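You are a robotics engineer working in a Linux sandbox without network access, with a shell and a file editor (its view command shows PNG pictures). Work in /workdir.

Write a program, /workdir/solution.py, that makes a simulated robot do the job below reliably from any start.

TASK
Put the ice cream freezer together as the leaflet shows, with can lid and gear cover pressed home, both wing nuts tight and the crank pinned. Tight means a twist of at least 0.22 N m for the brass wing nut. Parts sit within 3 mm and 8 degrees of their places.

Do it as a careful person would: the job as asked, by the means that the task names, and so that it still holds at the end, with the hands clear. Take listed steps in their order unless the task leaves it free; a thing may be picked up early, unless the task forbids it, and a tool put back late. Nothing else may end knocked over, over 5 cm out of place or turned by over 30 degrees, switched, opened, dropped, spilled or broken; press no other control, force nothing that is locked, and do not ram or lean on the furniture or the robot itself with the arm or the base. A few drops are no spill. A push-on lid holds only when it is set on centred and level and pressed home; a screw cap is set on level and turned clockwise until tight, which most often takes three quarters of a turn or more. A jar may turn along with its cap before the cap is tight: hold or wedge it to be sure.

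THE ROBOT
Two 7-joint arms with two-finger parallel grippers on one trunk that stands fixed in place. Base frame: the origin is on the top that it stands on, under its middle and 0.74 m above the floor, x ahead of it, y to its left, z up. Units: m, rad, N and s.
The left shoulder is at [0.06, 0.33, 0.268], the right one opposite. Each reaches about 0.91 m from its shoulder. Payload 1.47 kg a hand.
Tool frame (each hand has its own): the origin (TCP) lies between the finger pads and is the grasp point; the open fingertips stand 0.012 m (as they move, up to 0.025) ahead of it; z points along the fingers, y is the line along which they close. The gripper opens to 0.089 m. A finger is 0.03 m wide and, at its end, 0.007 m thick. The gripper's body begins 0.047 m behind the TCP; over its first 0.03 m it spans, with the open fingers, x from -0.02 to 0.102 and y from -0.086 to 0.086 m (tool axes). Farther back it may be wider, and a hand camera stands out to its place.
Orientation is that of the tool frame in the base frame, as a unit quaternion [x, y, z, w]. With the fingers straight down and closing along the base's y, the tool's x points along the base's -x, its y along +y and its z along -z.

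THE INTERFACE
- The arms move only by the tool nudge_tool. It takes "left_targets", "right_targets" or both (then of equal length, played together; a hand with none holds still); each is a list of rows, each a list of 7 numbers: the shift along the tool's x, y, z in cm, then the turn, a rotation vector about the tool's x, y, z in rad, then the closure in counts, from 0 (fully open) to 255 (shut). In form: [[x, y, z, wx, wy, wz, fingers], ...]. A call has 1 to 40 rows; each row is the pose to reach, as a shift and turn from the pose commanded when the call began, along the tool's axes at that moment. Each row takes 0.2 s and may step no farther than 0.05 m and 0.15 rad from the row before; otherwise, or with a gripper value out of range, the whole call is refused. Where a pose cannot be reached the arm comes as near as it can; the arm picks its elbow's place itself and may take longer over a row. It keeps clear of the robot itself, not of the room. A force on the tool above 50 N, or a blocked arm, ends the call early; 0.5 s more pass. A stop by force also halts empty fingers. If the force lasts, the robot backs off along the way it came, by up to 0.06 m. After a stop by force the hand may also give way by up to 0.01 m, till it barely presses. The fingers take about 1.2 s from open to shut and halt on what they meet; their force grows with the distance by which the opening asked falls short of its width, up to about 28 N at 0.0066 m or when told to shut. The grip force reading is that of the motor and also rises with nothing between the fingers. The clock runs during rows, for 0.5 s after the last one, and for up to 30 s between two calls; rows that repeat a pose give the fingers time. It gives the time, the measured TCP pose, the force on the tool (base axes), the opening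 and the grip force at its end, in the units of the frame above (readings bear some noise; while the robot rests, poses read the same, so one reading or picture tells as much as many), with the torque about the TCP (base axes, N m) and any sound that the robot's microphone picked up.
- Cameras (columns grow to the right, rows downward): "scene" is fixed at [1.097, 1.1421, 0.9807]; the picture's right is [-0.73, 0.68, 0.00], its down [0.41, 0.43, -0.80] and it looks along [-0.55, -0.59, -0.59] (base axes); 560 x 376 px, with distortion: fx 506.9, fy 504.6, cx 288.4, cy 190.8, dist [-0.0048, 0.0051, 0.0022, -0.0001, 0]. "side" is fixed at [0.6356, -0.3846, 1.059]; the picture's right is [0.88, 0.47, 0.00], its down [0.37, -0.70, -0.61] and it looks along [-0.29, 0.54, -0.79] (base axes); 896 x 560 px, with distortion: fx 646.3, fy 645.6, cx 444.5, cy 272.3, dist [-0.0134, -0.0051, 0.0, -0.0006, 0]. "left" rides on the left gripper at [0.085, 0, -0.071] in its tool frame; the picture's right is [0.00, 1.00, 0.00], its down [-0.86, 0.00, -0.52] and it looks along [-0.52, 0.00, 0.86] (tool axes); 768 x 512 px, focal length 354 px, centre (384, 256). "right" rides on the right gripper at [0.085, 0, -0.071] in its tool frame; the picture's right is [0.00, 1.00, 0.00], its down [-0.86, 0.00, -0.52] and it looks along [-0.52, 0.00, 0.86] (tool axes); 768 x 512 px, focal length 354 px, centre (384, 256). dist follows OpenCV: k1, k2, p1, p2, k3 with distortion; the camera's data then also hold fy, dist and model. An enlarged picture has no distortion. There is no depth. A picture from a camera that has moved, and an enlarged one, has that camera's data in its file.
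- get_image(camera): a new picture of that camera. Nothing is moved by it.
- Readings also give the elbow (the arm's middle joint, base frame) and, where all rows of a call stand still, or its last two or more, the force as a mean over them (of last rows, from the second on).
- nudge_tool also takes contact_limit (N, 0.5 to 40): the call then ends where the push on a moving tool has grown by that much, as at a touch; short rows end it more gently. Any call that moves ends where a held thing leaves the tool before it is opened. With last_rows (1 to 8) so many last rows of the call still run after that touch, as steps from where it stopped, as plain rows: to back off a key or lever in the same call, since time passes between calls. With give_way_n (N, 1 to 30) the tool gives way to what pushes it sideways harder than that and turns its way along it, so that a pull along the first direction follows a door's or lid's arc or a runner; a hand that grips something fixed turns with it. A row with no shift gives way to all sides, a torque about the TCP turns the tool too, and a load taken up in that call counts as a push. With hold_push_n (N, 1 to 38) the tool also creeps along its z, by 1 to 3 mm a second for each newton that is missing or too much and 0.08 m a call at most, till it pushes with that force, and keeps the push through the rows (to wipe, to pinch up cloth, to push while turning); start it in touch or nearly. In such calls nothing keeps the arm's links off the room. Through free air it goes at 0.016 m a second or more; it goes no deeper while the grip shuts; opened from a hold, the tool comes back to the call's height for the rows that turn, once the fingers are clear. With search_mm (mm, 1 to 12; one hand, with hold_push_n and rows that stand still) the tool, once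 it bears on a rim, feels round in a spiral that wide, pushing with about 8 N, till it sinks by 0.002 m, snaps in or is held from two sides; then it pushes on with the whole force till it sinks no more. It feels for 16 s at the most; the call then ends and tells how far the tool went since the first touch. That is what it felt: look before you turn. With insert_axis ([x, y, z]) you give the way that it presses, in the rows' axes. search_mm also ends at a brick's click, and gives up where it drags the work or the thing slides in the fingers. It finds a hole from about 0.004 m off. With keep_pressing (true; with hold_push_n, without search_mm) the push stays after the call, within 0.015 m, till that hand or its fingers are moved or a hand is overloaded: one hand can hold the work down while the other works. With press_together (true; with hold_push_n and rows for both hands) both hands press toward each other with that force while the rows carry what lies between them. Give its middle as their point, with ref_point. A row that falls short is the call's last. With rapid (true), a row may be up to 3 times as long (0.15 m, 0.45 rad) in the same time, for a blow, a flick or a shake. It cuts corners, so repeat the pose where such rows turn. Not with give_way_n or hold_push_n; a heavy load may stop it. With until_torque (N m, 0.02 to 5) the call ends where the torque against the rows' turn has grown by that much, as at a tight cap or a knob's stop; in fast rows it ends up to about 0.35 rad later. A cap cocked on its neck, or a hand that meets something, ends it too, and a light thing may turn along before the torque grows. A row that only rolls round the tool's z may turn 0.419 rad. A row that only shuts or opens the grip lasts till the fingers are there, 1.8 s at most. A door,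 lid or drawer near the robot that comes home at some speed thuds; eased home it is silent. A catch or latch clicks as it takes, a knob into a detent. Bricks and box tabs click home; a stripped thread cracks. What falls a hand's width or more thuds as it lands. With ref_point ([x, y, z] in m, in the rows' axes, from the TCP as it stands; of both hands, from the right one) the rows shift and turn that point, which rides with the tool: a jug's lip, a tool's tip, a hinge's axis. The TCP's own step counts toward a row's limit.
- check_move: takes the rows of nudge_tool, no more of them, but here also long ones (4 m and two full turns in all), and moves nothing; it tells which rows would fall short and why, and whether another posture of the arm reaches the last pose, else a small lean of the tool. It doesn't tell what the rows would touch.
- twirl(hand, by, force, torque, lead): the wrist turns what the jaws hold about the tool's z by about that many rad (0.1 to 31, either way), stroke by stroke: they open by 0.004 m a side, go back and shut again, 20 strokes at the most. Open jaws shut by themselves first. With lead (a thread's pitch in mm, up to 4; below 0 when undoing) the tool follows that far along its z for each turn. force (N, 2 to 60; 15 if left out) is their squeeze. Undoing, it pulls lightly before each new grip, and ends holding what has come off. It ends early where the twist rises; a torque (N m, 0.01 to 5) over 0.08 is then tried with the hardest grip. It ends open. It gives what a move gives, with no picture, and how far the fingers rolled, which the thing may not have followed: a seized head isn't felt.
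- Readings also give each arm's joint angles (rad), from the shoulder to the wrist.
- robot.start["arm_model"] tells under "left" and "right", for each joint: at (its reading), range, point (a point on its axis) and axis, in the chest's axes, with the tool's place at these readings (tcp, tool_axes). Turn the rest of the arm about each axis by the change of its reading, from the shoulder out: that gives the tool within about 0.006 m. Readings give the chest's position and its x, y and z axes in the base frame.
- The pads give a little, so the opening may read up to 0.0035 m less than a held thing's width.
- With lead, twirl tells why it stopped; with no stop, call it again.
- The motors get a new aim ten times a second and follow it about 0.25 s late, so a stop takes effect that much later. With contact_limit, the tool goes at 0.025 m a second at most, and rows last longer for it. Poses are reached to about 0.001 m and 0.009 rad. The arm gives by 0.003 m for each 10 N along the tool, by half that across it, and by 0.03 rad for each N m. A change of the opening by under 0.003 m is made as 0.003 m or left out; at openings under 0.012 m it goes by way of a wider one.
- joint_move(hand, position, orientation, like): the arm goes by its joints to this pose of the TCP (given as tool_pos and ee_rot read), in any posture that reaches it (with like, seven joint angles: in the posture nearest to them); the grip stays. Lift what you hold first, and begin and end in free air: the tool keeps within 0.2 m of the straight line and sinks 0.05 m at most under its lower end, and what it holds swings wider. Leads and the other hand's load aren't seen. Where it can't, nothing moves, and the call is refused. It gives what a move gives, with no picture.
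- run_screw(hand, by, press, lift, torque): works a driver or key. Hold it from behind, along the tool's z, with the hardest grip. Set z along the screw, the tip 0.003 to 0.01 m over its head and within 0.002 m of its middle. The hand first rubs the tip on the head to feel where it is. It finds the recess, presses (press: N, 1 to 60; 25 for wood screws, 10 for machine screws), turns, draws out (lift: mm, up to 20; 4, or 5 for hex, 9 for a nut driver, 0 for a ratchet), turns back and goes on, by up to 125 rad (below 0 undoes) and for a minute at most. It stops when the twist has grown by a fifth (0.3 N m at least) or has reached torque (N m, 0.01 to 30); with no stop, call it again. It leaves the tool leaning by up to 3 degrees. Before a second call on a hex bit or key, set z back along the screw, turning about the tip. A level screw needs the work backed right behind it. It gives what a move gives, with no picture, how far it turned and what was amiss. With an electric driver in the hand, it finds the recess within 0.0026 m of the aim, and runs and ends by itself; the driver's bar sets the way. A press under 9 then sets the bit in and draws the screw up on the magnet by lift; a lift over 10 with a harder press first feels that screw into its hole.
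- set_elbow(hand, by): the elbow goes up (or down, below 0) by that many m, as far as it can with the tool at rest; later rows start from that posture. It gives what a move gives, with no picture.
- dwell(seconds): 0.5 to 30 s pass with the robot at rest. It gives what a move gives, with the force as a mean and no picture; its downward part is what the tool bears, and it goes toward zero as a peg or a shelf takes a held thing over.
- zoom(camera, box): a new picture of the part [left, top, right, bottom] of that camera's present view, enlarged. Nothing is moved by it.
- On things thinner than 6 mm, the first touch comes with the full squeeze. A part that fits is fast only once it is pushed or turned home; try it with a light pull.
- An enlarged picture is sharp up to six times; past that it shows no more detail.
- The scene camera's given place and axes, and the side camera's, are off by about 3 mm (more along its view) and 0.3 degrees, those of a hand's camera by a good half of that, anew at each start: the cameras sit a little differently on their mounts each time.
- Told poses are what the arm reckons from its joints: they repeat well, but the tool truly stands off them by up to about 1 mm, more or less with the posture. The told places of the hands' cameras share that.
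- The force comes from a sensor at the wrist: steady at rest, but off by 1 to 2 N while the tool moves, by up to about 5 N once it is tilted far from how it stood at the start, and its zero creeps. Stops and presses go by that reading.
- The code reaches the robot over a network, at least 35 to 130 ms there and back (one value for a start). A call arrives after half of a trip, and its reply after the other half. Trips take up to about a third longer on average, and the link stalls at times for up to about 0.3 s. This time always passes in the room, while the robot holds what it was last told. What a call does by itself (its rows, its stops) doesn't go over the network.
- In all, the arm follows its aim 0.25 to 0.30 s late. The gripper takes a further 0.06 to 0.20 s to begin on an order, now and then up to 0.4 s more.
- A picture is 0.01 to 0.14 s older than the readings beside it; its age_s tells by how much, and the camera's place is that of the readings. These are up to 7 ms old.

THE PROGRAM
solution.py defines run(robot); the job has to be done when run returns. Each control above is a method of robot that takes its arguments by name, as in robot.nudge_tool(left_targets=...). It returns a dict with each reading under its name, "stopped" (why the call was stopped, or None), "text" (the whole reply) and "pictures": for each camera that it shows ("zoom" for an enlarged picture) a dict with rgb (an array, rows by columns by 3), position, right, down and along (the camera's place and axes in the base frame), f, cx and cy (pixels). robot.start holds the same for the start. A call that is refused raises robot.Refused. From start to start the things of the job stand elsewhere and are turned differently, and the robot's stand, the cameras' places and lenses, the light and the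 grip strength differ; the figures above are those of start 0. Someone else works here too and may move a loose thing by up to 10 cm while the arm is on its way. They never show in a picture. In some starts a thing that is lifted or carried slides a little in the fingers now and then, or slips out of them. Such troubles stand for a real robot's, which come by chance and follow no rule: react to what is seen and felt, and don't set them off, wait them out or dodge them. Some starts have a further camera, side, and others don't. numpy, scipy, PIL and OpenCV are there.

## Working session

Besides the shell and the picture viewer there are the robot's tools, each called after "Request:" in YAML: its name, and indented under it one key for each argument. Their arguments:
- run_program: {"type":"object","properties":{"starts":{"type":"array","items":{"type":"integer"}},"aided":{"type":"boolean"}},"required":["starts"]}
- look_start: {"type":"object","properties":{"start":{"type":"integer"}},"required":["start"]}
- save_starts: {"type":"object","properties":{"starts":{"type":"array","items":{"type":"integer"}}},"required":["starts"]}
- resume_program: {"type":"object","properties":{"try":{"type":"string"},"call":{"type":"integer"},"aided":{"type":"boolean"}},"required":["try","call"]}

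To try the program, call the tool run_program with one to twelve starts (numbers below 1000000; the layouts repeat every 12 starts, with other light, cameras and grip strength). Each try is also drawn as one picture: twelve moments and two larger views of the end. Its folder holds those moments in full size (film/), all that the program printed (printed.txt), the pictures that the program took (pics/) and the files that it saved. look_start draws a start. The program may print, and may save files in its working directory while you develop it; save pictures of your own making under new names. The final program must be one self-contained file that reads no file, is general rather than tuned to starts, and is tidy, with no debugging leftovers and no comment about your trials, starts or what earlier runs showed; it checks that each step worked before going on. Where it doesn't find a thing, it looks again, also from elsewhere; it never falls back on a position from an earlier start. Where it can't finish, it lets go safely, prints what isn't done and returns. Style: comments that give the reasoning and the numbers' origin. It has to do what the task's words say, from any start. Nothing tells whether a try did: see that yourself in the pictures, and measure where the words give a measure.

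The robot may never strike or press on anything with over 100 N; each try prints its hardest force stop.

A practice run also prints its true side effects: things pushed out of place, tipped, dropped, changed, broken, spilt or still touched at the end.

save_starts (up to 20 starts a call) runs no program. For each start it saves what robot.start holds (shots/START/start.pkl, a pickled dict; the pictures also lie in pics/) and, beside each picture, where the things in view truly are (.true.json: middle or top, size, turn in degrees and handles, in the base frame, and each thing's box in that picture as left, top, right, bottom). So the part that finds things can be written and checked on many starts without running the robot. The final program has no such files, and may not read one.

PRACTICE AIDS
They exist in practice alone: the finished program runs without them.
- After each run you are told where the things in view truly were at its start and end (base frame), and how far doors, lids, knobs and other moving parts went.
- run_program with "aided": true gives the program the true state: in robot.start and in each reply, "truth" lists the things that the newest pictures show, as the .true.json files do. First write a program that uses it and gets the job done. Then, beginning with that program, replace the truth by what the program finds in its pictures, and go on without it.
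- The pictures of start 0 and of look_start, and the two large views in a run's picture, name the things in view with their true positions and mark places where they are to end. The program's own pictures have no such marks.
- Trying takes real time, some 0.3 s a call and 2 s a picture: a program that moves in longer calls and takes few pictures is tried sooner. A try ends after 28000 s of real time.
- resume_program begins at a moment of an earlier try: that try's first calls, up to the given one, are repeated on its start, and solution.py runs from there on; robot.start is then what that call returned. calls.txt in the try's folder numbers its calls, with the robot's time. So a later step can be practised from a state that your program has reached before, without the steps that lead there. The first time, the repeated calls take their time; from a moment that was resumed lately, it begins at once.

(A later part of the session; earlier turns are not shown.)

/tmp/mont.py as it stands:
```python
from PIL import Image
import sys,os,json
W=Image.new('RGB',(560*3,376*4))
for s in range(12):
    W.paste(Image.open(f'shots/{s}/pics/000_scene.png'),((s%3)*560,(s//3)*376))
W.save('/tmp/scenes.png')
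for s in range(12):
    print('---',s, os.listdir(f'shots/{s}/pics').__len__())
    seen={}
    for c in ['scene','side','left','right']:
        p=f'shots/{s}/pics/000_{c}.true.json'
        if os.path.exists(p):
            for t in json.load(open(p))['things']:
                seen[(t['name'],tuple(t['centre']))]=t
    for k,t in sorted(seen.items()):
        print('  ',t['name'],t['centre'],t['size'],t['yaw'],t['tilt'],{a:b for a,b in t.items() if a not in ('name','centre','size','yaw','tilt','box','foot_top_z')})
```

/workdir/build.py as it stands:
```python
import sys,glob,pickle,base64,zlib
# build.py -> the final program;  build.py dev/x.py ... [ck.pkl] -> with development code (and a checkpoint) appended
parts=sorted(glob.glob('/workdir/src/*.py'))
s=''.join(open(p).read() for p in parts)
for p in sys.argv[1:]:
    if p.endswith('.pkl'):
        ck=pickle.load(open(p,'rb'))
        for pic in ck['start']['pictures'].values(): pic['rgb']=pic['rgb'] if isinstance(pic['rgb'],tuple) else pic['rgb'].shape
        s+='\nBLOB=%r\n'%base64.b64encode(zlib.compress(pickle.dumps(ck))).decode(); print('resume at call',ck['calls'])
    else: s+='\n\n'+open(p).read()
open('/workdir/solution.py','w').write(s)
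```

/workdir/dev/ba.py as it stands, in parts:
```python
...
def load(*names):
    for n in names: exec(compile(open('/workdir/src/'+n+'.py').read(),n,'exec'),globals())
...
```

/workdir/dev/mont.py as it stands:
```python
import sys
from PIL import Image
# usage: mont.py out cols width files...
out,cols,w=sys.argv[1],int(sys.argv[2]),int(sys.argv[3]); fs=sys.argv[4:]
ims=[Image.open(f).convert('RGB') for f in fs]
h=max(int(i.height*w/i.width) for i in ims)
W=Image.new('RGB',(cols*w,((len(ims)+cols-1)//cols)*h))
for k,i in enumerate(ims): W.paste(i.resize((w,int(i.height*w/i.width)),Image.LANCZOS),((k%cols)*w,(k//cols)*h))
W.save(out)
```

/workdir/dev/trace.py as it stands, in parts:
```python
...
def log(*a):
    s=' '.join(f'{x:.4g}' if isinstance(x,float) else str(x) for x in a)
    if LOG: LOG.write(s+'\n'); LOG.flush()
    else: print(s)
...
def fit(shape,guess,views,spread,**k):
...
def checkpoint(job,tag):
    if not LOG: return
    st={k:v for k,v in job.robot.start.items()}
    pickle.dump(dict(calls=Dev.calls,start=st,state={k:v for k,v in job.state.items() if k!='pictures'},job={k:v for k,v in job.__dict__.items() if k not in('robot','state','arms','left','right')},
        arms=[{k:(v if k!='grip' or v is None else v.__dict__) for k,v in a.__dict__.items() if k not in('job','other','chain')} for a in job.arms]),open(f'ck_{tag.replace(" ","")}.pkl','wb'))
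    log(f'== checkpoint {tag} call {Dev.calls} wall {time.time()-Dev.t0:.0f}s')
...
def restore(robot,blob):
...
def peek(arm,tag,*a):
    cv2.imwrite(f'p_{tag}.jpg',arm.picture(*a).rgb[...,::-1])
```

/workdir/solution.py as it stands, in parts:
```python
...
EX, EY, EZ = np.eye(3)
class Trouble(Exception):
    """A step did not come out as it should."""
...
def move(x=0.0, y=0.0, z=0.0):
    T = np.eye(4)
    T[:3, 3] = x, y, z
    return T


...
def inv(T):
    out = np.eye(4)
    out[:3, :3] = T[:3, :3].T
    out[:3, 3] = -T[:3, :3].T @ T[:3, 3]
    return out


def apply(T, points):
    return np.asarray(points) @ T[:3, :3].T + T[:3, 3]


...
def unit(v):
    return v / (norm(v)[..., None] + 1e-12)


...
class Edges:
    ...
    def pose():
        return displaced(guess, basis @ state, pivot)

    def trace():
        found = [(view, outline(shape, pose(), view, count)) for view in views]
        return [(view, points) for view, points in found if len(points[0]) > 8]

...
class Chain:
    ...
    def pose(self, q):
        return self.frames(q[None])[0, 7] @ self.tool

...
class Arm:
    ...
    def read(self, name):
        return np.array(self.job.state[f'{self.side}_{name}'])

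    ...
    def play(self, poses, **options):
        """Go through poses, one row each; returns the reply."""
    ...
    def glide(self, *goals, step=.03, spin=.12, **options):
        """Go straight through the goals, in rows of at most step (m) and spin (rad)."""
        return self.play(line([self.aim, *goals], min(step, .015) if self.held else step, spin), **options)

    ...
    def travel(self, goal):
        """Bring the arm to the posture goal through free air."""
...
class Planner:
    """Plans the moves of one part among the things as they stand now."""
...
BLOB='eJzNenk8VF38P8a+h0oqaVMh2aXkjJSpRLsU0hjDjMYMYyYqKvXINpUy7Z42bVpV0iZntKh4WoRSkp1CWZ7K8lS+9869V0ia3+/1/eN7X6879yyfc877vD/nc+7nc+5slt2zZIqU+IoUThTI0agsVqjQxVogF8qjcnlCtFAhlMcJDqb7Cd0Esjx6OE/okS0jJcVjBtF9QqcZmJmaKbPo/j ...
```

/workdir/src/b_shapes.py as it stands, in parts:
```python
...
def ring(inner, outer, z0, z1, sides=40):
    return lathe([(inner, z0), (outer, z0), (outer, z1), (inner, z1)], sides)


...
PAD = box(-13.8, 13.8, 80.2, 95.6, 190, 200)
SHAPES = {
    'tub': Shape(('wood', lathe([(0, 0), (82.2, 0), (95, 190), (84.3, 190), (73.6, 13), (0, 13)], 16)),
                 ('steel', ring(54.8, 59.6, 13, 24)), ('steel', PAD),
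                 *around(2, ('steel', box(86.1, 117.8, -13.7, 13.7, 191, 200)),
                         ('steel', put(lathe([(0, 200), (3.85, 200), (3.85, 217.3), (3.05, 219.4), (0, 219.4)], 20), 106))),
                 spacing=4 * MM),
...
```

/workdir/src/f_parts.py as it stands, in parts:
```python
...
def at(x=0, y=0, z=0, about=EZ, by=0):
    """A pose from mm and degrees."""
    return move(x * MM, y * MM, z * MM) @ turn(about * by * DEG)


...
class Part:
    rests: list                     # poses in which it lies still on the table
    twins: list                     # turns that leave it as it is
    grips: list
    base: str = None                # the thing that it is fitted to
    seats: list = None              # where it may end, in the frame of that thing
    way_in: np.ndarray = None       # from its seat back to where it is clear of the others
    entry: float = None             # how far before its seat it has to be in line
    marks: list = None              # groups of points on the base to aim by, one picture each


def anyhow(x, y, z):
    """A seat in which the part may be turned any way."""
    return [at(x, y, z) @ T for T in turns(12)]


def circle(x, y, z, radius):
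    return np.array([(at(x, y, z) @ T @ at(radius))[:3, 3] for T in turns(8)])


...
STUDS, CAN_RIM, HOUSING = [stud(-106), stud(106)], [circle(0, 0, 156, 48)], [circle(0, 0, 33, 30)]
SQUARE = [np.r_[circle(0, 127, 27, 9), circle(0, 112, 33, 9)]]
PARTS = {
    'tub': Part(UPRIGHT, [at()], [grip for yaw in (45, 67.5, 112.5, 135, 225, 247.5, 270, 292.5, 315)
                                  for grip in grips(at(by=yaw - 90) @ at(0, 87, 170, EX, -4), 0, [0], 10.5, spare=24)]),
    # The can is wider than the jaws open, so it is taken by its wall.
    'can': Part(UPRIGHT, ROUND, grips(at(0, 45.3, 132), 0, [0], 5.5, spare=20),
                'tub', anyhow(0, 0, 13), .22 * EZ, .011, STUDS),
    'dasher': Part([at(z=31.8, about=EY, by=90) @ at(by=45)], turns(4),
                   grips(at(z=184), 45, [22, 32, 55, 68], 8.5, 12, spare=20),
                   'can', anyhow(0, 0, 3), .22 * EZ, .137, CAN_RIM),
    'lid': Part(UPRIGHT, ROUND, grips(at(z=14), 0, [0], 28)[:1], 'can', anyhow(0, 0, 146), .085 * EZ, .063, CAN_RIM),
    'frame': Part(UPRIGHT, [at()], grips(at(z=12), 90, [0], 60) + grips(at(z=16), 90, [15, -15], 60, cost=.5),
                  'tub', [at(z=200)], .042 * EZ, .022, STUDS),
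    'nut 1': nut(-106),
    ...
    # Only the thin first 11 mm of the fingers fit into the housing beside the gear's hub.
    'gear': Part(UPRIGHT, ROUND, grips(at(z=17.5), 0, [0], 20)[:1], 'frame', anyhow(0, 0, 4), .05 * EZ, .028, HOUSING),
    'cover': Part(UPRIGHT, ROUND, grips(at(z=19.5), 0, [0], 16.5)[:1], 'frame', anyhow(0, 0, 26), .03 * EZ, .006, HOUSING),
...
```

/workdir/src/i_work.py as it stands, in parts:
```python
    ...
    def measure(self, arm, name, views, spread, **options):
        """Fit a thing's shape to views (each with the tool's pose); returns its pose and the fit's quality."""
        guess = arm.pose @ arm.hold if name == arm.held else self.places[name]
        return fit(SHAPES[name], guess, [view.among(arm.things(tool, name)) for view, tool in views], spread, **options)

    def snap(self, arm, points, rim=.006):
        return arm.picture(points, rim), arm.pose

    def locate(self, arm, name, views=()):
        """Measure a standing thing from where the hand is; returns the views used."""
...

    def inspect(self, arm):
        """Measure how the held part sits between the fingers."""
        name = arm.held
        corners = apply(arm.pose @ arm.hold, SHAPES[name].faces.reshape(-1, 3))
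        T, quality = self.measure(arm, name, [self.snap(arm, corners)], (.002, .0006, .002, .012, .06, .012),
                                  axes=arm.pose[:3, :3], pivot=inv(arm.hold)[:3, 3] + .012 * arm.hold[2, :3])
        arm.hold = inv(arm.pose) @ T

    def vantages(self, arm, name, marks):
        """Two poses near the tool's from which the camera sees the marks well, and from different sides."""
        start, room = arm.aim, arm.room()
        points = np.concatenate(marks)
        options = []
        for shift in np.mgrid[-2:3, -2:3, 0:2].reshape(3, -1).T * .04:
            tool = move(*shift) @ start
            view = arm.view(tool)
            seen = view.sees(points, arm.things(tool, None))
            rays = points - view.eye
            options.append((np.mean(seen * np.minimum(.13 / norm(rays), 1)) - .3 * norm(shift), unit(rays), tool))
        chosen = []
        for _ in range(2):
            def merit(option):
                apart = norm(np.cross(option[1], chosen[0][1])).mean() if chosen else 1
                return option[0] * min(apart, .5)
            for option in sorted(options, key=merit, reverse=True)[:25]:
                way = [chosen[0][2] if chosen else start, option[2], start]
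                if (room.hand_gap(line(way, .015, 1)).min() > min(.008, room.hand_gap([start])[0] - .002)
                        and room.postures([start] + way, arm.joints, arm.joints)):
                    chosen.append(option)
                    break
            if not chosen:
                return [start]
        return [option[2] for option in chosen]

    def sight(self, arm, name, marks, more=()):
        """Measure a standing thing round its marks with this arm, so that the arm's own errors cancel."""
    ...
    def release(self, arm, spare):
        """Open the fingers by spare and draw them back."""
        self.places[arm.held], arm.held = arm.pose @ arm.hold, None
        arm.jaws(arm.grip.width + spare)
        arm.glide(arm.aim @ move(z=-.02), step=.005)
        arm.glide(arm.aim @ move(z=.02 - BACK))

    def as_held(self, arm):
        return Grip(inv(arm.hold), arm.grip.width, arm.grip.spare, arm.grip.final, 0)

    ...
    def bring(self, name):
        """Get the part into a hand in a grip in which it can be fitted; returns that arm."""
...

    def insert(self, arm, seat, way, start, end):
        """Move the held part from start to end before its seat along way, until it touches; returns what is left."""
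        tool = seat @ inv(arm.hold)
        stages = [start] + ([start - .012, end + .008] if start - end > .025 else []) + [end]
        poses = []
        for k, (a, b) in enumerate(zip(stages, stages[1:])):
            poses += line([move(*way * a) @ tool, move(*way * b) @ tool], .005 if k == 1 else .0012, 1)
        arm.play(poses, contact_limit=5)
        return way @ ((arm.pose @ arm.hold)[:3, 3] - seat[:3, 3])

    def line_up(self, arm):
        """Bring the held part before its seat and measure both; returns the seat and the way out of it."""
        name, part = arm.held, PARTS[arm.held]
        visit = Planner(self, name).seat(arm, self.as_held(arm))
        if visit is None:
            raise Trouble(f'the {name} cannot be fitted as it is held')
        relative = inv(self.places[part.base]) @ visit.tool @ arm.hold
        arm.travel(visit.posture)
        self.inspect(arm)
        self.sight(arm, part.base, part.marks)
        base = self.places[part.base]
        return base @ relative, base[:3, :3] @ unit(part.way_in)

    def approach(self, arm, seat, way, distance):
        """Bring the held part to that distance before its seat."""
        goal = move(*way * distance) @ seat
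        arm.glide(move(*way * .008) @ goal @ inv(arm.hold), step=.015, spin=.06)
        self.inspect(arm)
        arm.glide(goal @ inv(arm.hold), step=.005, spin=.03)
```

View /tmp/m.jpg

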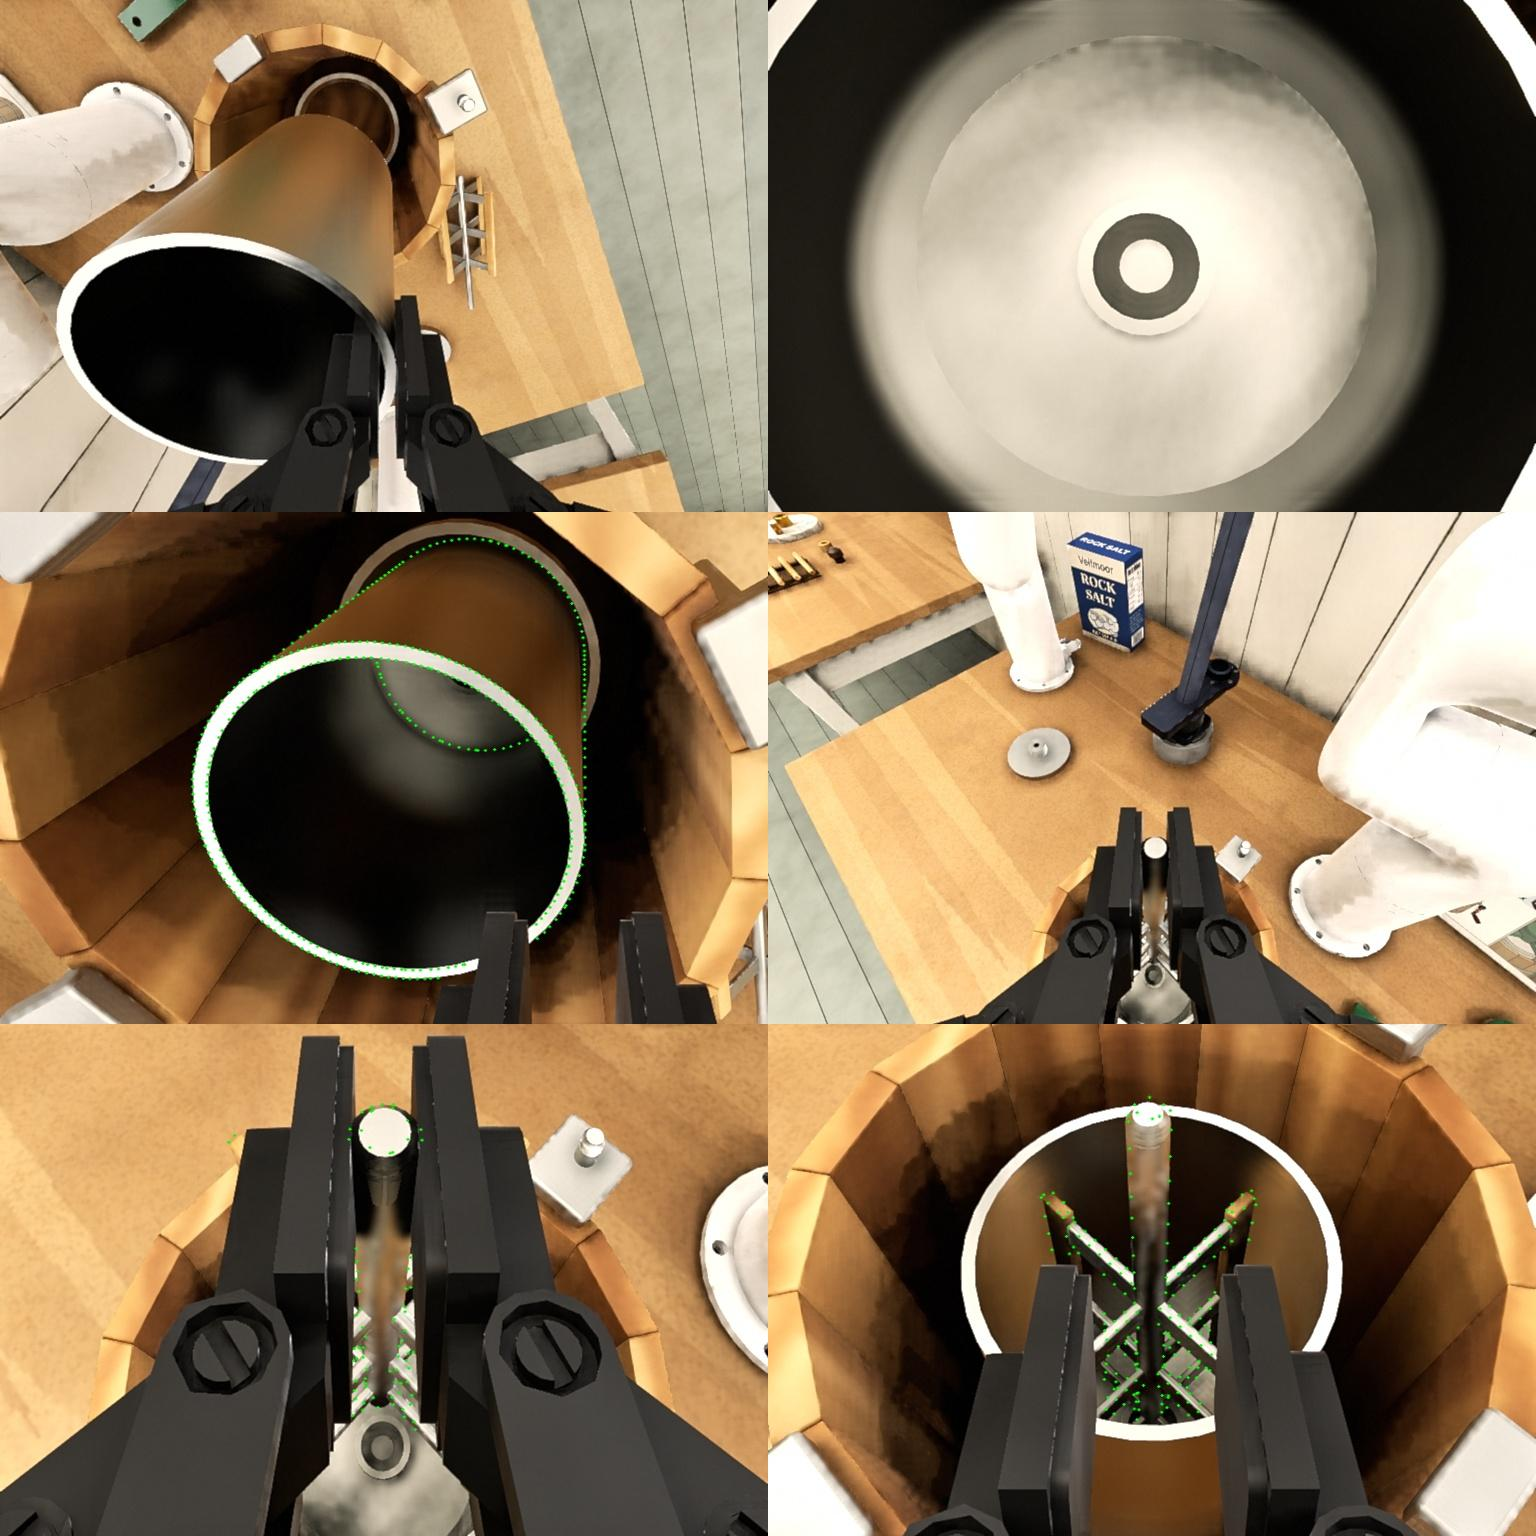

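```bash
cd /workdir; python3 - <<'E'
import pickle
s=pickle.load(open('shots/0/start.pkl','rb'))
print(s['arm_model']['left']['range']); print(s.keys())
E
grep -h "stopped in row" runs/014_start10/log.txt | cut -c1-600 | head -2; cat dev/photo.py | head -60; cat dev/ba.py | head -50
```

```text
[[-3.05433, 3.05433], [-2.02458, 2.05949], [-3.05433, 3.05433], [-0.05236, 3.15905], [-3.05433, 3.05433], [-1.65806, 3.10669], [-3.05433, 3.05433]]
dict_keys(['stopped', 'text', 'time_s', 'left_tool_pos', 'left_ee_rot', 'left_wrist_force', 'left_ft_torque', 'left_width', 'left_grasp_force', 'left_joint angles', 'left_elbow', 'right_tool_pos', 'right_ee_rot', 'right_wrist_force', 'right_ft_torque', 'right_width', 'right_grasp_force', 'right_joint angles', 'right_elbow', 'chest position', 'chest axes', 'pictures', 'arm_model'])
73 t=133.4 insert l [328.8 193.9 183.7] F [ 0.  -0.1 -2. ] M [-0.02 -0.12  0.  ] w=4.8 {'contact_limit': 5} stopped in row 8 (left hand): the force on the tool changed by as much as was asked; the commanded pose now lies on the row's line, as far along as the tool got
121 t=199.5 insert l [295.2 222.  221.8] F [-1.5  1.   0.1] M [-0.1  -0.02  0.23] w=8.9 {'contact_limit': 5} stopped in row 3 (left hand): the force on the tool changed by as much as was asked; the commanded pose now lies on the row's line, as far along as the tool got
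def aim_at(arm,point,dist,yaw,lean):
    C=pointing(yaw,lean)@arm.mount; C[:3,3]=point-C[:3,2]*dist
    return C@inv(arm.mount)
def run(robot,s=None):
    job=Job(robot); aid(job,s); real=s is None
    for arm in job.arms:
        if real:
            ok=arm.calibrate(); d=inv(MOUNT)@arm.mount; print(arm.side,ok,d[:3,3]*1000,rotvec(d)*1000)
    todo=[('crank',None,.15),('pin',None,.11),('cover',None,.12),('gear',None,.12),('frame',None,.2),('nut 1',None,.11),('lid',None,.15),('dasher',None,.2),('can',(0,0,.14),.17),('tub',(0,0,.15),.26)]
    home={a.side:a.joints for a in job.arms}; last=None
    for name,pt,dist in todo:
        T=job.places[name]; S=SHAPES[name]; p=apply(T,S.middle if pt is None else pt); n=0
        arm=job.left if p[1]>.1 else job.right
        if last and last is not arm: last.travel(home[last.side])
        last=arm
        for yaw,lean in ((0,-31),(0,25),(72,5),(144,25),(216,5),(288,25)):
            t=time.time(); room=arm.room()
            for dy,dl,dd in((0,0,1),(20,0,1),(-20,0,1),(0,0,1.3),(0,-20,1),(30,-20,1.3),(-30,-20,1.3),(180,0,1.2)):
                G=aim_at(arm,p,dist*dd,(yaw+dy)*DEG,(lean+dl)*DEG)
                r=room.hand_gap(G[None])[0]>.012 and room.postures([G],arm.joints)
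                if r: break
            if not r: print(name,yaw,'none'); continue
            try: arm.travel(r[1])
            except Trouble as e: print(name,yaw,e); continue
            if not real: print(name,yaw,'cost %.2f'%r[0],r[1],'t %.2f'%(time.time()-t)); continue
            key=name.replace(' ','')
            pts=apply(T,S.faces.reshape(-1,3))
            save_view(arm.picture(pts),f'{key}_{n}',arm)
            for k,(c,rim) in enumerate({'frame':[((0,0,.02),.035),((0,.12,.02),.02),((.105,0,.008),.02),((-.105,0,.008),.02)],'tub':[((.105,0,.205),.025),((-.105,0,.205),.025),((0,.088,.19),.025)],'crank':[((0,0,0),.02)],'dasher':[((0,0,.01),.03),((0,0,.195),.02)]}.get(name,[])):
                c=apply(T,c); v=View(robot.start['pictures'][arm.side],arm.pose@arm.mount)
                if v.inside(v.project(c),30) and n%2==(k%2): save_view(arm.picture(c,rim),f'{key}_{n}_{k}',arm)
            n+=1
        print(name,n,job.state['time_s'])
    print(job.state['text'][-300:] if real else robot.t)
import sys,json,pickle,glob,os
import numpy as np, cv2
np.set_printoptions(precision=3,suppress=True,linewidth=170)
def load(*names):
    for n in names: exec(compile(open('/workdir/src/'+n+'.py').read(),n,'exec'),globals())
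load('a_geom','c_vision')
def pic(name):
    j=json.load(open(name+'.json')); j['rgb']=cv2.imread(name+'.png')[...,::-1].copy(); return j
def outline_idx(shape,T,view,count):
    eye = apply(inv(T), view.eye)
    facing = np.einsum('ijk,ik->ij', shape.sides, eye - shape.ends[:, 0]) > 0
    idx=np.flatnonzero((facing[:, 0] != facing[:, 1]) | (facing.any(1) & shape.sharp))
    idx=idx[(view.depth(apply(T, shape.ends[idx])) > .02).all(1)]; ends=shape.ends[idx]
    pixels = view.project(apply(T, ends)); run = np.r_[0, np.cumsum(norm(pixels[:, 1] - pixels[:, 0]) + 1e-6)]
    at = np.arange(1, run[-1], max(2., run[-1] / (6 * count))); k = np.searchsorted(run, at) - 1
    t=((at - run[k]) / (run[k + 1] - run[k])); P=ends[k,0]+(ends[k,1]-ends[k,0])*t[:,None]
    m=np.flatnonzero(view.inside(view.project(apply(T,P)))); m=m[::max(1,len(m)//(2*count))]; m=m[view.sees(apply(T,P[m]),[(shape,T)])]
    return idx[k[m]],t[m]
def ba(builders,dims,free,obs,poses,cams,psig,csig=(.002,.003),reaches=(8,6,4,3,2.5,2,2),count=300,minc=10,verbose=True):
    """obs: (pic, camkey, builder key, pose key, blockers)"""
    p0={k:v.copy() for k,v in poses.items()}; d0=dict(dims)
    ix={}; n=0
    for k in cams: ix['c',k]=n; n+=6
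    for k in poses: ix['p',k]=n; n+=6
    for k in free: ix['d',k]=n; n+=1
    views=[View(o[0]) for o in obs]; told=[v.pose.copy() for v in views]
    for reach in reaches:
        S={k:b(dims) for k,b in builders.items()}; D={}
        for k,b in builders.items():
            for f in free:
                s=b({**dims,f:dims[f]+.01})
                if s.ends.shape!=S[k].ends.shape: print('topology',f); continue
                d=(s.ends-S[k].ends)/.01
                if np.abs(d).max()>1e-9: D[k,f]=d
        H=np.zeros((n,n)); g=np.zeros(n); stats=[]
        for o,v,t0 in zip(obs,views,told):
            v.pose=t0@cams[o[1]]; v.eye=v.pose[:3,3]; v.blockers=o[4] if len(o)>4 else []; s=S[o[2]]; T=poses[o[3]]
            k,t=outline_idx(s,T,v,count)
            if len(k)<5: stats.append((0,0)); continue
            al=s.ends[k,1]-s.ends[k,0]; e=Edges(v,T,s.ends[k,0]+al*t[:,None],unit(al),T[:3,3])
            off,con=e.nearest(reach,max(1,reach/4)); way=e.jacobian[:,:3]
            A=np.zeros((len(k),n)); i=ix['p',o[3]]; A[:,i:i+6]=e.jacobian
            i=ix['c',o[1]]; Rc=v.pose[:3,:3]; A[:,i:i+3]=-way@Rc; A[:,i+3:i+6]=-np.cross(e.points-v.eye,way)@Rc
            for f in free:
                if (o[2],f) in D: d=D[o[2],f][k]; A[:,ix['d',f]]=np.einsum('ij,ij->i',way@T[:3,:3],d[:,0]+(d[:,1]-d[:,0])*t[:,None])
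            w=(con>minc)*con/(con+25)/(1+(off/(reach/2.5))**2)**2/(reach/3)**2/10
            H+=(A.T*w)@A; g+=(A.T*w)@off; ok=(con>minc)&(abs(off)<1.5); stats.append((ok.mean(),np.sqrt((off[ok]**2).mean()) if ok.any() else 0))
        for k in cams:
            i=ix['c',k]; s=np.repeat(csig,3); H[range(i,i+6),range(i,i+6)]+=1/s**2; g[i:i+6]-=np.r_[cams[k][:3,3],rotvec(cams[k])]/s**2
        for k in poses:
```

```bash
cd /workdir; python3 - <<'E'
p='src/f_parts.py'; s=open(p).read()
s=s.replace("'tub', anyhow(0, 0, 13), .22 * EZ, .011, STUDS)","'tub', anyhow(0, 0, 24), .205 * EZ, .18, STUDS)")
s=s.replace("'can', anyhow(0, 0, 3), .22 * EZ, .137, CAN_RIM)","'can', anyhow(0, 0, 4), .21 * EZ, .151, CAN_RIM)")
s=s.replace("'can', anyhow(0, 0, 146), .085 * EZ, .063, CAN_RIM)","'can', anyhow(0, 0, 146), .09 * EZ, .064, CAN_RIM, True)")
s=s.replace("'tub', [at(z=200)], .042 * EZ, .022, STUDS)","'tub', [at(z=200)], .06 * EZ, .034, STUDS, True)")
s=s.replace("'frame', anyhow(0, 0, 4), .05 * EZ, .028, HOUSING)","\n                 'frame', anyhow(0, 0, 4), .055 * EZ, .03, HOUSING, True)").replace("[:1], \n","[:1],\n")
s=s.replace("    marks: list = None              # groups of points on the base to aim by, one picture each\n","    marks: list = None              # groups of points on the base to aim by, one picture each\n    threaded: bool = False          # whether it has to find the dasher's shaft first\n")
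s=s.replace("SQUARE = [","SHAFT_END = circle(0, 0, 206, 6)\nSQUARE = [")
open(p,'w').write(s)
p='src/b_shapes.py'; s=open(p).read()
s=s.replace("(84.3, 190), (73.6, 13), (0, 13)], 16)),\n                 ('steel', ring(54.8, 59.6, 13, 24)), ('steel', PAD),","(84.3, 190), (73.6, 13), (0, 13)], 16)), ('steel', PAD),")
open(p,'w').write(s)
p='src/i_work.py'; s=open(p).read()
s=s[:s.index("    def insert(self")]+'''    def line_up(self, arm):
        """Bring the held part before its seat and measure both.

        Returns the seat, the way out of it and how far the dasher's shaft leans off that way.
        """
        name, part = arm.held, PARTS[arm.held]
        visit = Planner(self, name).seat(arm, self.as_held(arm))
        if visit is None:
            raise Trouble(f'the {name} cannot be fitted as it is held')
        relative = inv(self.places[part.base]) @ visit.tool @ arm.hold
        arm.travel(visit.posture)
        views = self.sight(arm, part.base, part.marks, [apply(self.places['dasher'], SHAFT_END)] if part.threaded else [])
        base, lean = self.places[part.base], np.zeros(3)
        seat = base @ relative
        if part.threaded:
            self.places['dasher'], _ = self.measure(arm, 'dasher', views, (.0007, .0007, .0005, .012, .012, .02), pivot=0 * EZ)
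            lean = (apply(self.places['dasher'], SHAFT_END.mean(0)) - seat[:3, 3]) * (1, 1, 0)
        return seat, base[:3, :3] @ unit(part.way_in), lean

    def insert(self, arm, seat, way, lean):
        """Move the held part into its seat until it touches; returns how far it is short of it."""
        entry = PARTS[arm.held].entry

        def tool(short):
            # Once the shaft is 5 mm in the hole, the part draws it to the middle.
            return move(*way * short + lean * np.interp(entry - short, (.005, .012), (1, 0))) @ seat @ inv(arm.hold)

        arm.glide(tool(entry + .012), spin=.06)
        self.inspect(arm)
        arm.glide(tool(entry + .004), step=.003, spin=.02)
        shorts = [entry + .004]
        while shorts[-1] > -.006:           # slowly wherever it may touch
            shorts.append(shorts[-1] - (.004 if .022 < shorts[-1] < entry - .018 else .0012))
        arm.play([tool(short) for short in shorts], contact_limit=5)
        return way @ ((arm.pose @ arm.hold)[:3, 3] - seat[:3, 3])
'''
old=s[s.index("    def inspect(self"):s.index("    def vantages(")]
new='''    def inspect(self, arm):
        """Measure how the held part sits between the fingers."""
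        name = arm.held
        views = [self.snap(arm, apply(arm.pose @ arm.hold, SHAPES[name].faces.reshape(-1, 3)))]
        pads = apply(inv(arm.hold), .012 * EZ)
        # Most often it has hardly stirred; a slide or swing has to earn its belief with a better fit.
        fits = [self.measure(arm, name, views, (slide, .0005, slide, .01, swing, .01), axes=arm.pose[:3, :3], pivot=pads)
                for slide, swing in ((.0006, .015), (.003, .08))]
        T, quality = fits[int(fits[1][1][0] > fits[0][1][0] + .08)]
        arm.hold = inv(arm.pose) @ T

'''
s=s.replace(old,new)
open(p,'w').write(s)
E
cat > dev/x3.py <<'E'
def run(robot):
    job=restore(robot,BLOB)
    for name in('lid','frame'):
        arm=job.bring(name); checkpoint(job,name+'held'); part=PARTS[name]
        seat,way,lean=job.line_up(arm); log('lean',lean*1e3)
        left=job.insert(arm,seat,way,lean); log('LEFT',name,left*1e3); peek(arm,name+'1')
        if name=='lid':
            checkpoint(job,'lidon')
            for f in(8,20,38):
                arm.play([arm.aim]*10,hold_push_n=f); log('LEFT',(way@((arm.pose@arm.hold)[:3,3]-seat[:3,3]))*1e3)
            arm.play([arm.aim])
        job.release(arm,.01); peek(arm,name+'2'); job.locate(arm,name)
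        log(name,'in tub',(inv(job.places['tub'])@job.places[name])[:3,3]*1e3)
        checkpoint(job,'after'+name)
E
cat > go.sh <<'E'
#!/bin/bash
# go.sh dev/x.py [ck]
cd /workdir; python3 build.py dev/layouts.py dev/common.py dev/trace.py "$@" && python3 -m py_compile solution.py
E
cat > last.sh <<'E'
#!/bin/bash
d=$(ls -d /workdir/runs/* | tail -1); echo $d; grep -v "${2:- travel }" $d/log.txt | sed 's/ the force on the tool changed by as much as was asked.*/ contact/' | cut -c1-${1:-260}; tail $d/printed.txt
E
chmod +x go.sh last.sh; ./go.sh dev/x3.py runs/014_start10/ck_afterdasher.pkl
```

```text
resume at call 127
```

Request:
resume_program:
  try: "014_start10"
  call: 127

```text
start 10: the program crashed; ended at 314 s after 80 calls; force stops 0; side effects: none; picture: runs/015_start10/film.png
truly, at the start (base frame, m): ice cream tub middle [0.27, 0.251, 0.11], turned 90.0 degrees; cream can middle [0.153, 0.036, 0.078], turned 16.0 degrees; ice cream dasher middle [0.341, 0.009, 0.032], turned -109.0 degrees; gear frame middle [0.265, 0.463, 0.016], turned 90.0 degrees; bevel gear middle [0.204, 0.619, 0.013], turned -176.0 degrees; freezer crank middle [0.337, 0.496, 0.013], turned 95.0 degrees; crank pin middle [0.335, 0.642, 0.02], turned 142.0 degrees; cream can lid middle [0.19, -0.153, 0.014], turned -92.0 degrees; brass wing nut middle [0.429, 0.464, 0.009], turned 95.0 degrees; brass wing nut middle [0.435, 0.297, 0.009], turned 26.0 degrees; gear cover middle [0.076, 0.532, 0.018], turned 148.0 degrees; leaflet middle [-0.1, 0.588, 0.133], turned 86.0 degrees
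truly, at the end (base frame, m): ice cream tub middle [0.288, 0.218, 0.11], turned 91.0 degrees; cream can middle [0.289, 0.216, 0.102], turned 48.0 degrees; ice cream dasher middle [0.29, 0.215, 0.131], turned 46.0 degrees; gear frame middle [0.305, 0.261, 0.223], turned 71.0 degrees; bevel gear middle [0.204, 0.619, 0.013], turned -176.0 degrees; freezer crank middle [0.361, 0.495, 0.013], turned 91.0 degrees; crank pin middle [0.335, 0.642, 0.02], turned 142.0 degrees; cream can lid middle [0.289, 0.216, 0.184], turned -36.0 degrees; brass wing nut middle [0.429, 0.464, 0.009], turned 95.0 degrees; brass wing nut middle [0.435, 0.297, 0.009], turned 26.0 degrees; gear cover middle [0.076, 0.532, 0.018], turned 148.0 degrees
Traceback (most recent call last):
  File "solution.py", line 1792, in run
    job.release(arm,.01); peek(arm,name+'2'); job.locate(arm,name)
                                              ~~~~~~~~~~^^^^^^^^^^
  File "solution.py", line 1509, in locate
    raise Lost(name)
<run_path>.Lost: the frame is not where it was
```

```bash
cd /workdir; ./last.sh 400
```

```text
/workdir/runs/015_start10
128 t=206.7 jaws l [340.9 267.8 247.2] F [-1.3  1.3 -0.1] M [-0.09 -0.08  0.24] w=44.0  
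  fit#1 locate lid n=1 q=[0.81] d= [ 0.33 -0.34  0.35] r= [ 0.08 -0.05  0.  ]
133 t=213.3 fetch l [ 190.6 -153.4   74.8] F [-0.4 -0.2  0.2] M [ 0.03 -0.06  0.01] w=44.0  
  fit#2 locate lid n=2 q=[0.8  0.76] d= [-0.01 -0.06  0.01] r= [ 0.04 -0.01  0.  ]
135 t=215.9 fetch l [ 190.6 -153.5   39.4] F [-0.3  0.   0.1] M [ 0.01 -0.05  0.  ] w=44.0 {'contact_limit': 6} 
136 t=217.1 jaws l [ 190.5 -153.5   39.3] F [-0.3 -0.2  0.1] M [ 0.03 -0.06  0.  ] w=25.9  
137 t=218.8 lift l [ 190.1 -152.7   79.8] F [-0.1 -0.2 -0.8] M [ 0.03 -0.02  0.  ] w=25.9  
  fit#3 inspect lid n=1 q=[0.9] d= [-0.36 -0.16 -0.14] r= [0.18 0.13 0.  ]
  fit#4 inspect lid n=1 q=[0.9] d= [-0.36 -0.15 -0.13] r= [ 0.19  0.13 -0.01]
== checkpoint lidheld call 138 wall 138s
148 t=237.0 sight l [369.2 256.6 300.8] F [-0.2 -0.3 -0.7] M [ 0.05 -0.04  0.  ] w=25.9  
151 t=238.9 sight l [287.9 295.8 300.3] F [-0.2 -0.3 -0.7] M [ 0.06 -0.03 -0.01] w=25.9  
154 t=240.9 sight l [288.8 215.6 300.5] F [-0.5 -0.2 -0.6] M [ 0.03 -0.08  0.  ] w=25.9  
  fit#5 sight can n=4 q=[0.62 0.05 0.38 0.99] d= [-0.23 -0.45 -1.54] r= [-0.01  0.33 -0.  ]
  fit#6 line_up dasher n=4 q=[0.55 0.65 0.24 0.41] d= [-1.4  -1.14 -0.05] r= [ 0.22  0.1  -0.99]
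lean [ 0.449 -0.144  0.   ]
155 t=242.7 insert l [289.2 215.7 285. ] F [-0.2 -0.3 -0.5] M [ 0.04 -0.03  0.  ] w=25.9  
  fit#7 inspect lid n=1 q=[0.94] d= [ 0.02 -0.02 -0.02] r= [-0.04  0.03 -0.07]
  fit#8 inspect lid n=1 q=[0.94] d= [ 0.02 -0.02 -0.02] r= [-0.05  0.03 -0.05]
157 t=244.2 insert l [289.5 215.7 277.1] F [-0.2 -0.1 -0.6] M [ 0.02 -0.03  0.  ] w=25.9  
158 t=252.8 insert l [289.7 215.7 213. ] F [-0.3 -0.3 -0.6] M [ 0.05 -0.07  0.01] w=25.9 {'contact_limit': 5} 
159 t=254.6 insert l [289.9 215.6 210.6] F [-0.1 -0.4  0.6] M [0.06 0.01 0.  ] w=25.9 {'contact_limit': 5} stopped in row 6 (left hand): contact
LEFT lid 1.62
== checkpoint lidon call 160 wall 194s
161 t=257.2 run l [290.4 215.6 210.5] F [-1.1  0.1  7.5] M [0.12 0.06 0.01] w=25.9 {'hold_push_n': 8} 
LEFT 1.516
162 t=259.8 run l [290.8 215.4 208.3] F [-6.4  2.9 19.6] M [0.17 0.19 0.  ] w=25.9 {'hold_push_n': 20} 
LEFT -0.6871
163 t=262.4 run l [291.7 214.5 207.7] F [-13.    5.8  36.5] M [0.35 0.57 0.17] w=25.9 {'hold_push_n': 38} heard: snap
LEFT -1.293
164 t=263.2 run l [291.8 214.5 207.7] F [-13.    5.8  36.6] M [0.34 0.58 0.17] w=25.9  
165 t=265.2 jaws l [290.9 214.8 207.5] F [-0.3 -0.1  0.1] M [ 0.01 -0.05  0.  ] w=38.5  
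166 t=266.6 release l [289.5 216.2 208.4] F [-0.2 -0.2  0.1] M [ 0.03 -0.05  0.  ] w=38.5  
167 t=267.6 release l [288.7 216.  259.1] F [-0.4 -0.3  0. ] M [ 0.04 -0.08 -0.01] w=38.5  
  fit#9 locate lid n=1 q=[0.79] d= [-1.9   0.48  1.91] r= [-0.3   0.24  0.  ]
lid in tub [  0.405  -1.602 170.663]
== checkpoint afterlid call 169 wall 222s
170 t=269.5 jaws l [288.9 216.  258.8] F [-0.4 -0.2  0.1] M [ 0.03 -0.07 -0.01] w=75.5  
  fit#10 locate frame n=1 q=[0.73] d= [ 0.48 -1.77  0.42] r= [-0.32  0.1   0.47]
175 t=275.3 fetch l [265.  424.2  70.1] F [-0.4  0.5 -0.2] M [-0.07 -0.08  0.03] w=75.5  
  fit#11 locate frame n=2 q=[0.52 0.69] d= [0.08 0.18 0.33] r= [-0.06 -0.06 -0.15]
177 t=277.9 fetch l [265.  415.9  36.8] F [-0.6  0.5  0. ] M [-0.06 -0.1   0.02] w=75.5 {'contact_limit': 6} 
178 t=279.7 jaws l [265.1 416.   36.9] F [-1.5  0.5  0.9] M [-0.07 -0.08  0.06] w=59.9  
179 t=281.3 lift l [264.7 415.2  77.2] F [-0.9  0.6 -3.3] M [-0.07 -0.13  0.04] w=59.9  
  fit#12 inspect frame n=1 q=[0.14] d= [ 0.21 -0.01  0.06] r= [ 0.03  0.03 -0.06]
  fit#13 inspect frame n=1 q=[0.29] d= [5.15 0.12 5.18] r= [ 0.37 -2.23  0.15]
== checkpoint frameheld call 180 wall 238s
189 t=300.5 sight l [290.5 268.5 307.1] F [-1.7 -4.6  7.9] M [-0.3  -0.13 -0.04] w=59.9  
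193 t=302.5 sight l [369.7 270.8 291.7] F [-0.9  0.6 -4. ] M [-0.03 -0.17  0.05] w=58.1  
197 t=304.9 sight l [288.8 229.9 300.2] F [-1.3  0.7 -4.1] M [-0.05 -0.13  0.06] w=58.8  
  fit#14 sight tub n=6 q=[0.63 0.54 0.   0.64 0.68 0.  ] d= [-0.06 -0.98 -0.04] r= [-0.01 -0.02  0.01]
  fit#15 line_up dasher n=6 q=[0.   0.   0.15 0.   0.   0.59] d= [ 0.18 -0.06 -0.1 ] r= [0.07 0.66 0.04]
lean [ 3.191 -0.393  0.   ]
198 t=306.7 insert l [292.2 227.9 286.4] F [-0.6  1.  -2.9] M [ 0.   -0.17  0.03] w=58.1  
  fit#16 inspect frame n=1 q=[0.06] d= [0.13 0.02 0.11] r= [-0.02 -0.02  0.1 ]
  fit#17 inspect frame n=1 q=[0.1] d= [2.47 0.07 2.7 ] r= [-0.08  5.1   0.09]
200 t=308.2 insert l [292.9 228.8 278.6] F [-0.5  0.8 -2.5] M [ 0.07 -0.13  0.03] w=58.1  
201 t=310.1 insert l [292.7 227.7 275.1] F [-0.9  0.  -3. ] M [-0.05 -0.16  0.01] w=58.1 {'contact_limit': 5} stopped in row 7 (left hand): contact
LEFT frame 35.25
203 t=311.4 jaws l [292.5 229.  275.3] F [-0.8  0.6 -0.1] M [-0.07 -0.13  0.05] w=69.6  
204 t=312.8 release l [292.  234.5 294.5] F [-0.7  0.4 -0.2] M [-0.06 -0.11  0.03] w=69.6  
205 t=313.8 release l [292.5 249.7 342.9] F [-0.6  0.5 -0.3] M [-0.07 -0.1   0.02] w=69.6  
  fit#18 locate frame n=1 q=[0.18] d= [ 2.22 -1.28 -0.06] r= [  0.05  -0.02 -13.46]
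  File "<frozen runpy>", line 203, in _run_module_as_main
  File "<frozen runpy>", line 88, in _run_code
  File "solution.py", line 1792, in run
    job.release(arm,.01); peek(arm,name+'2'); job.locate(arm,name)
                                              ~~~~~~~~~~^^^^^^^^^^
  File "solution.py", line 1509, in locate
    raise Lost(name)
<run_path>.Lost: the frame is not where it was
```

```bash
cd /workdir/runs/015_start10; python3 ../../dev/mont.py /tmp/m.jpg 2 768 f010_frame.jpg f012_frame.jpg f013_frame.jpg f016_frame.jpg p_frame1.jpg p_frame2.jpg; grep -n travel log.txt | sed -n '9,30p' | cut -c1-150
```

```text
19:144 t=230.3 travel l [325.6 110.8 313.2] F [-0.2  0.  -0.8] M [ 0.02 -0.02  0.  ] w=25.9  
20:145 t=232.7 travel l [288.4 215.9 360.8] F [-0.2 -0.2 -0.7] M [ 0.02 -0.04  0.01] w=25.9  
21:146 t=233.6 travel l [288.6 215.8 361.1] F [-0.2 -0.3 -0.9] M [ 0.04 -0.05  0.01] w=25.9  
22:147 t=235.0 travel l [288.4 216.1 300.4] F [-0.1 -0.1 -0.6] M [ 0.02 -0.02  0.01] w=25.9  
51:171 t=271.0 travel l [288.7 216.  318.9] F [-0.3 -0.6  0.3] M [ 0.1  -0.06 -0.01] w=75.5  
52:172 t=273.0 travel l [264.2 434.9 163.1] F [-0.8  0.4 -0.3] M [-0.06 -0.13  0.03] w=75.5  
53:173 t=274.1 travel l [264.7 434.6 103.9] F [-0.8  0.3 -0.1] M [-0.06 -0.14  0.04] w=75.5  
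63:181 t=286.6 travel l [360.1 503.3 338.6] F [-0.2 -0.4 -4. ] M [ 0.   -0.03  0.  ] w=59.9  
64:182 t=287.6 travel l [360.2 503.2 338.1] F [-0.3 -0.3 -3.9] M [-0.01 -0.04  0.01] w=59.9  
65:183 t=290.4 travel l [316.6 525.4 520.4] F [ 0.2 -0.6 -3.7] M [0.   0.05 0.03] w=59.9  
66:184 t=291.4 travel l [317.  525.3 520.5] F [ 0.2 -0.8 -3.9] M [0.02 0.04 0.05] w=59.9  
67:185 t=294.8 travel l [342.8 333.4 384.6] F [-0.8  0.5 -4.4] M [-0.08 -0.1   0.  ] w=59.9  
68:186 t=295.7 travel l [342.9 332.8 385.1] F [-0.5  0.2 -4.4] M [-0.06 -0.08  0.01] w=59.9  
69:187 t=298.1 travel l [289.4 229.5 299.8] F [-0.8  1.1 -3.6] M [-0.05 -0.16  0.02] w=59.9  
70:188 t=299.1 travel l [289.5 229.8 299.7] F [-0.7  0.8 -3.7] M [-0.01 -0.11  0.03] w=59.9  
```

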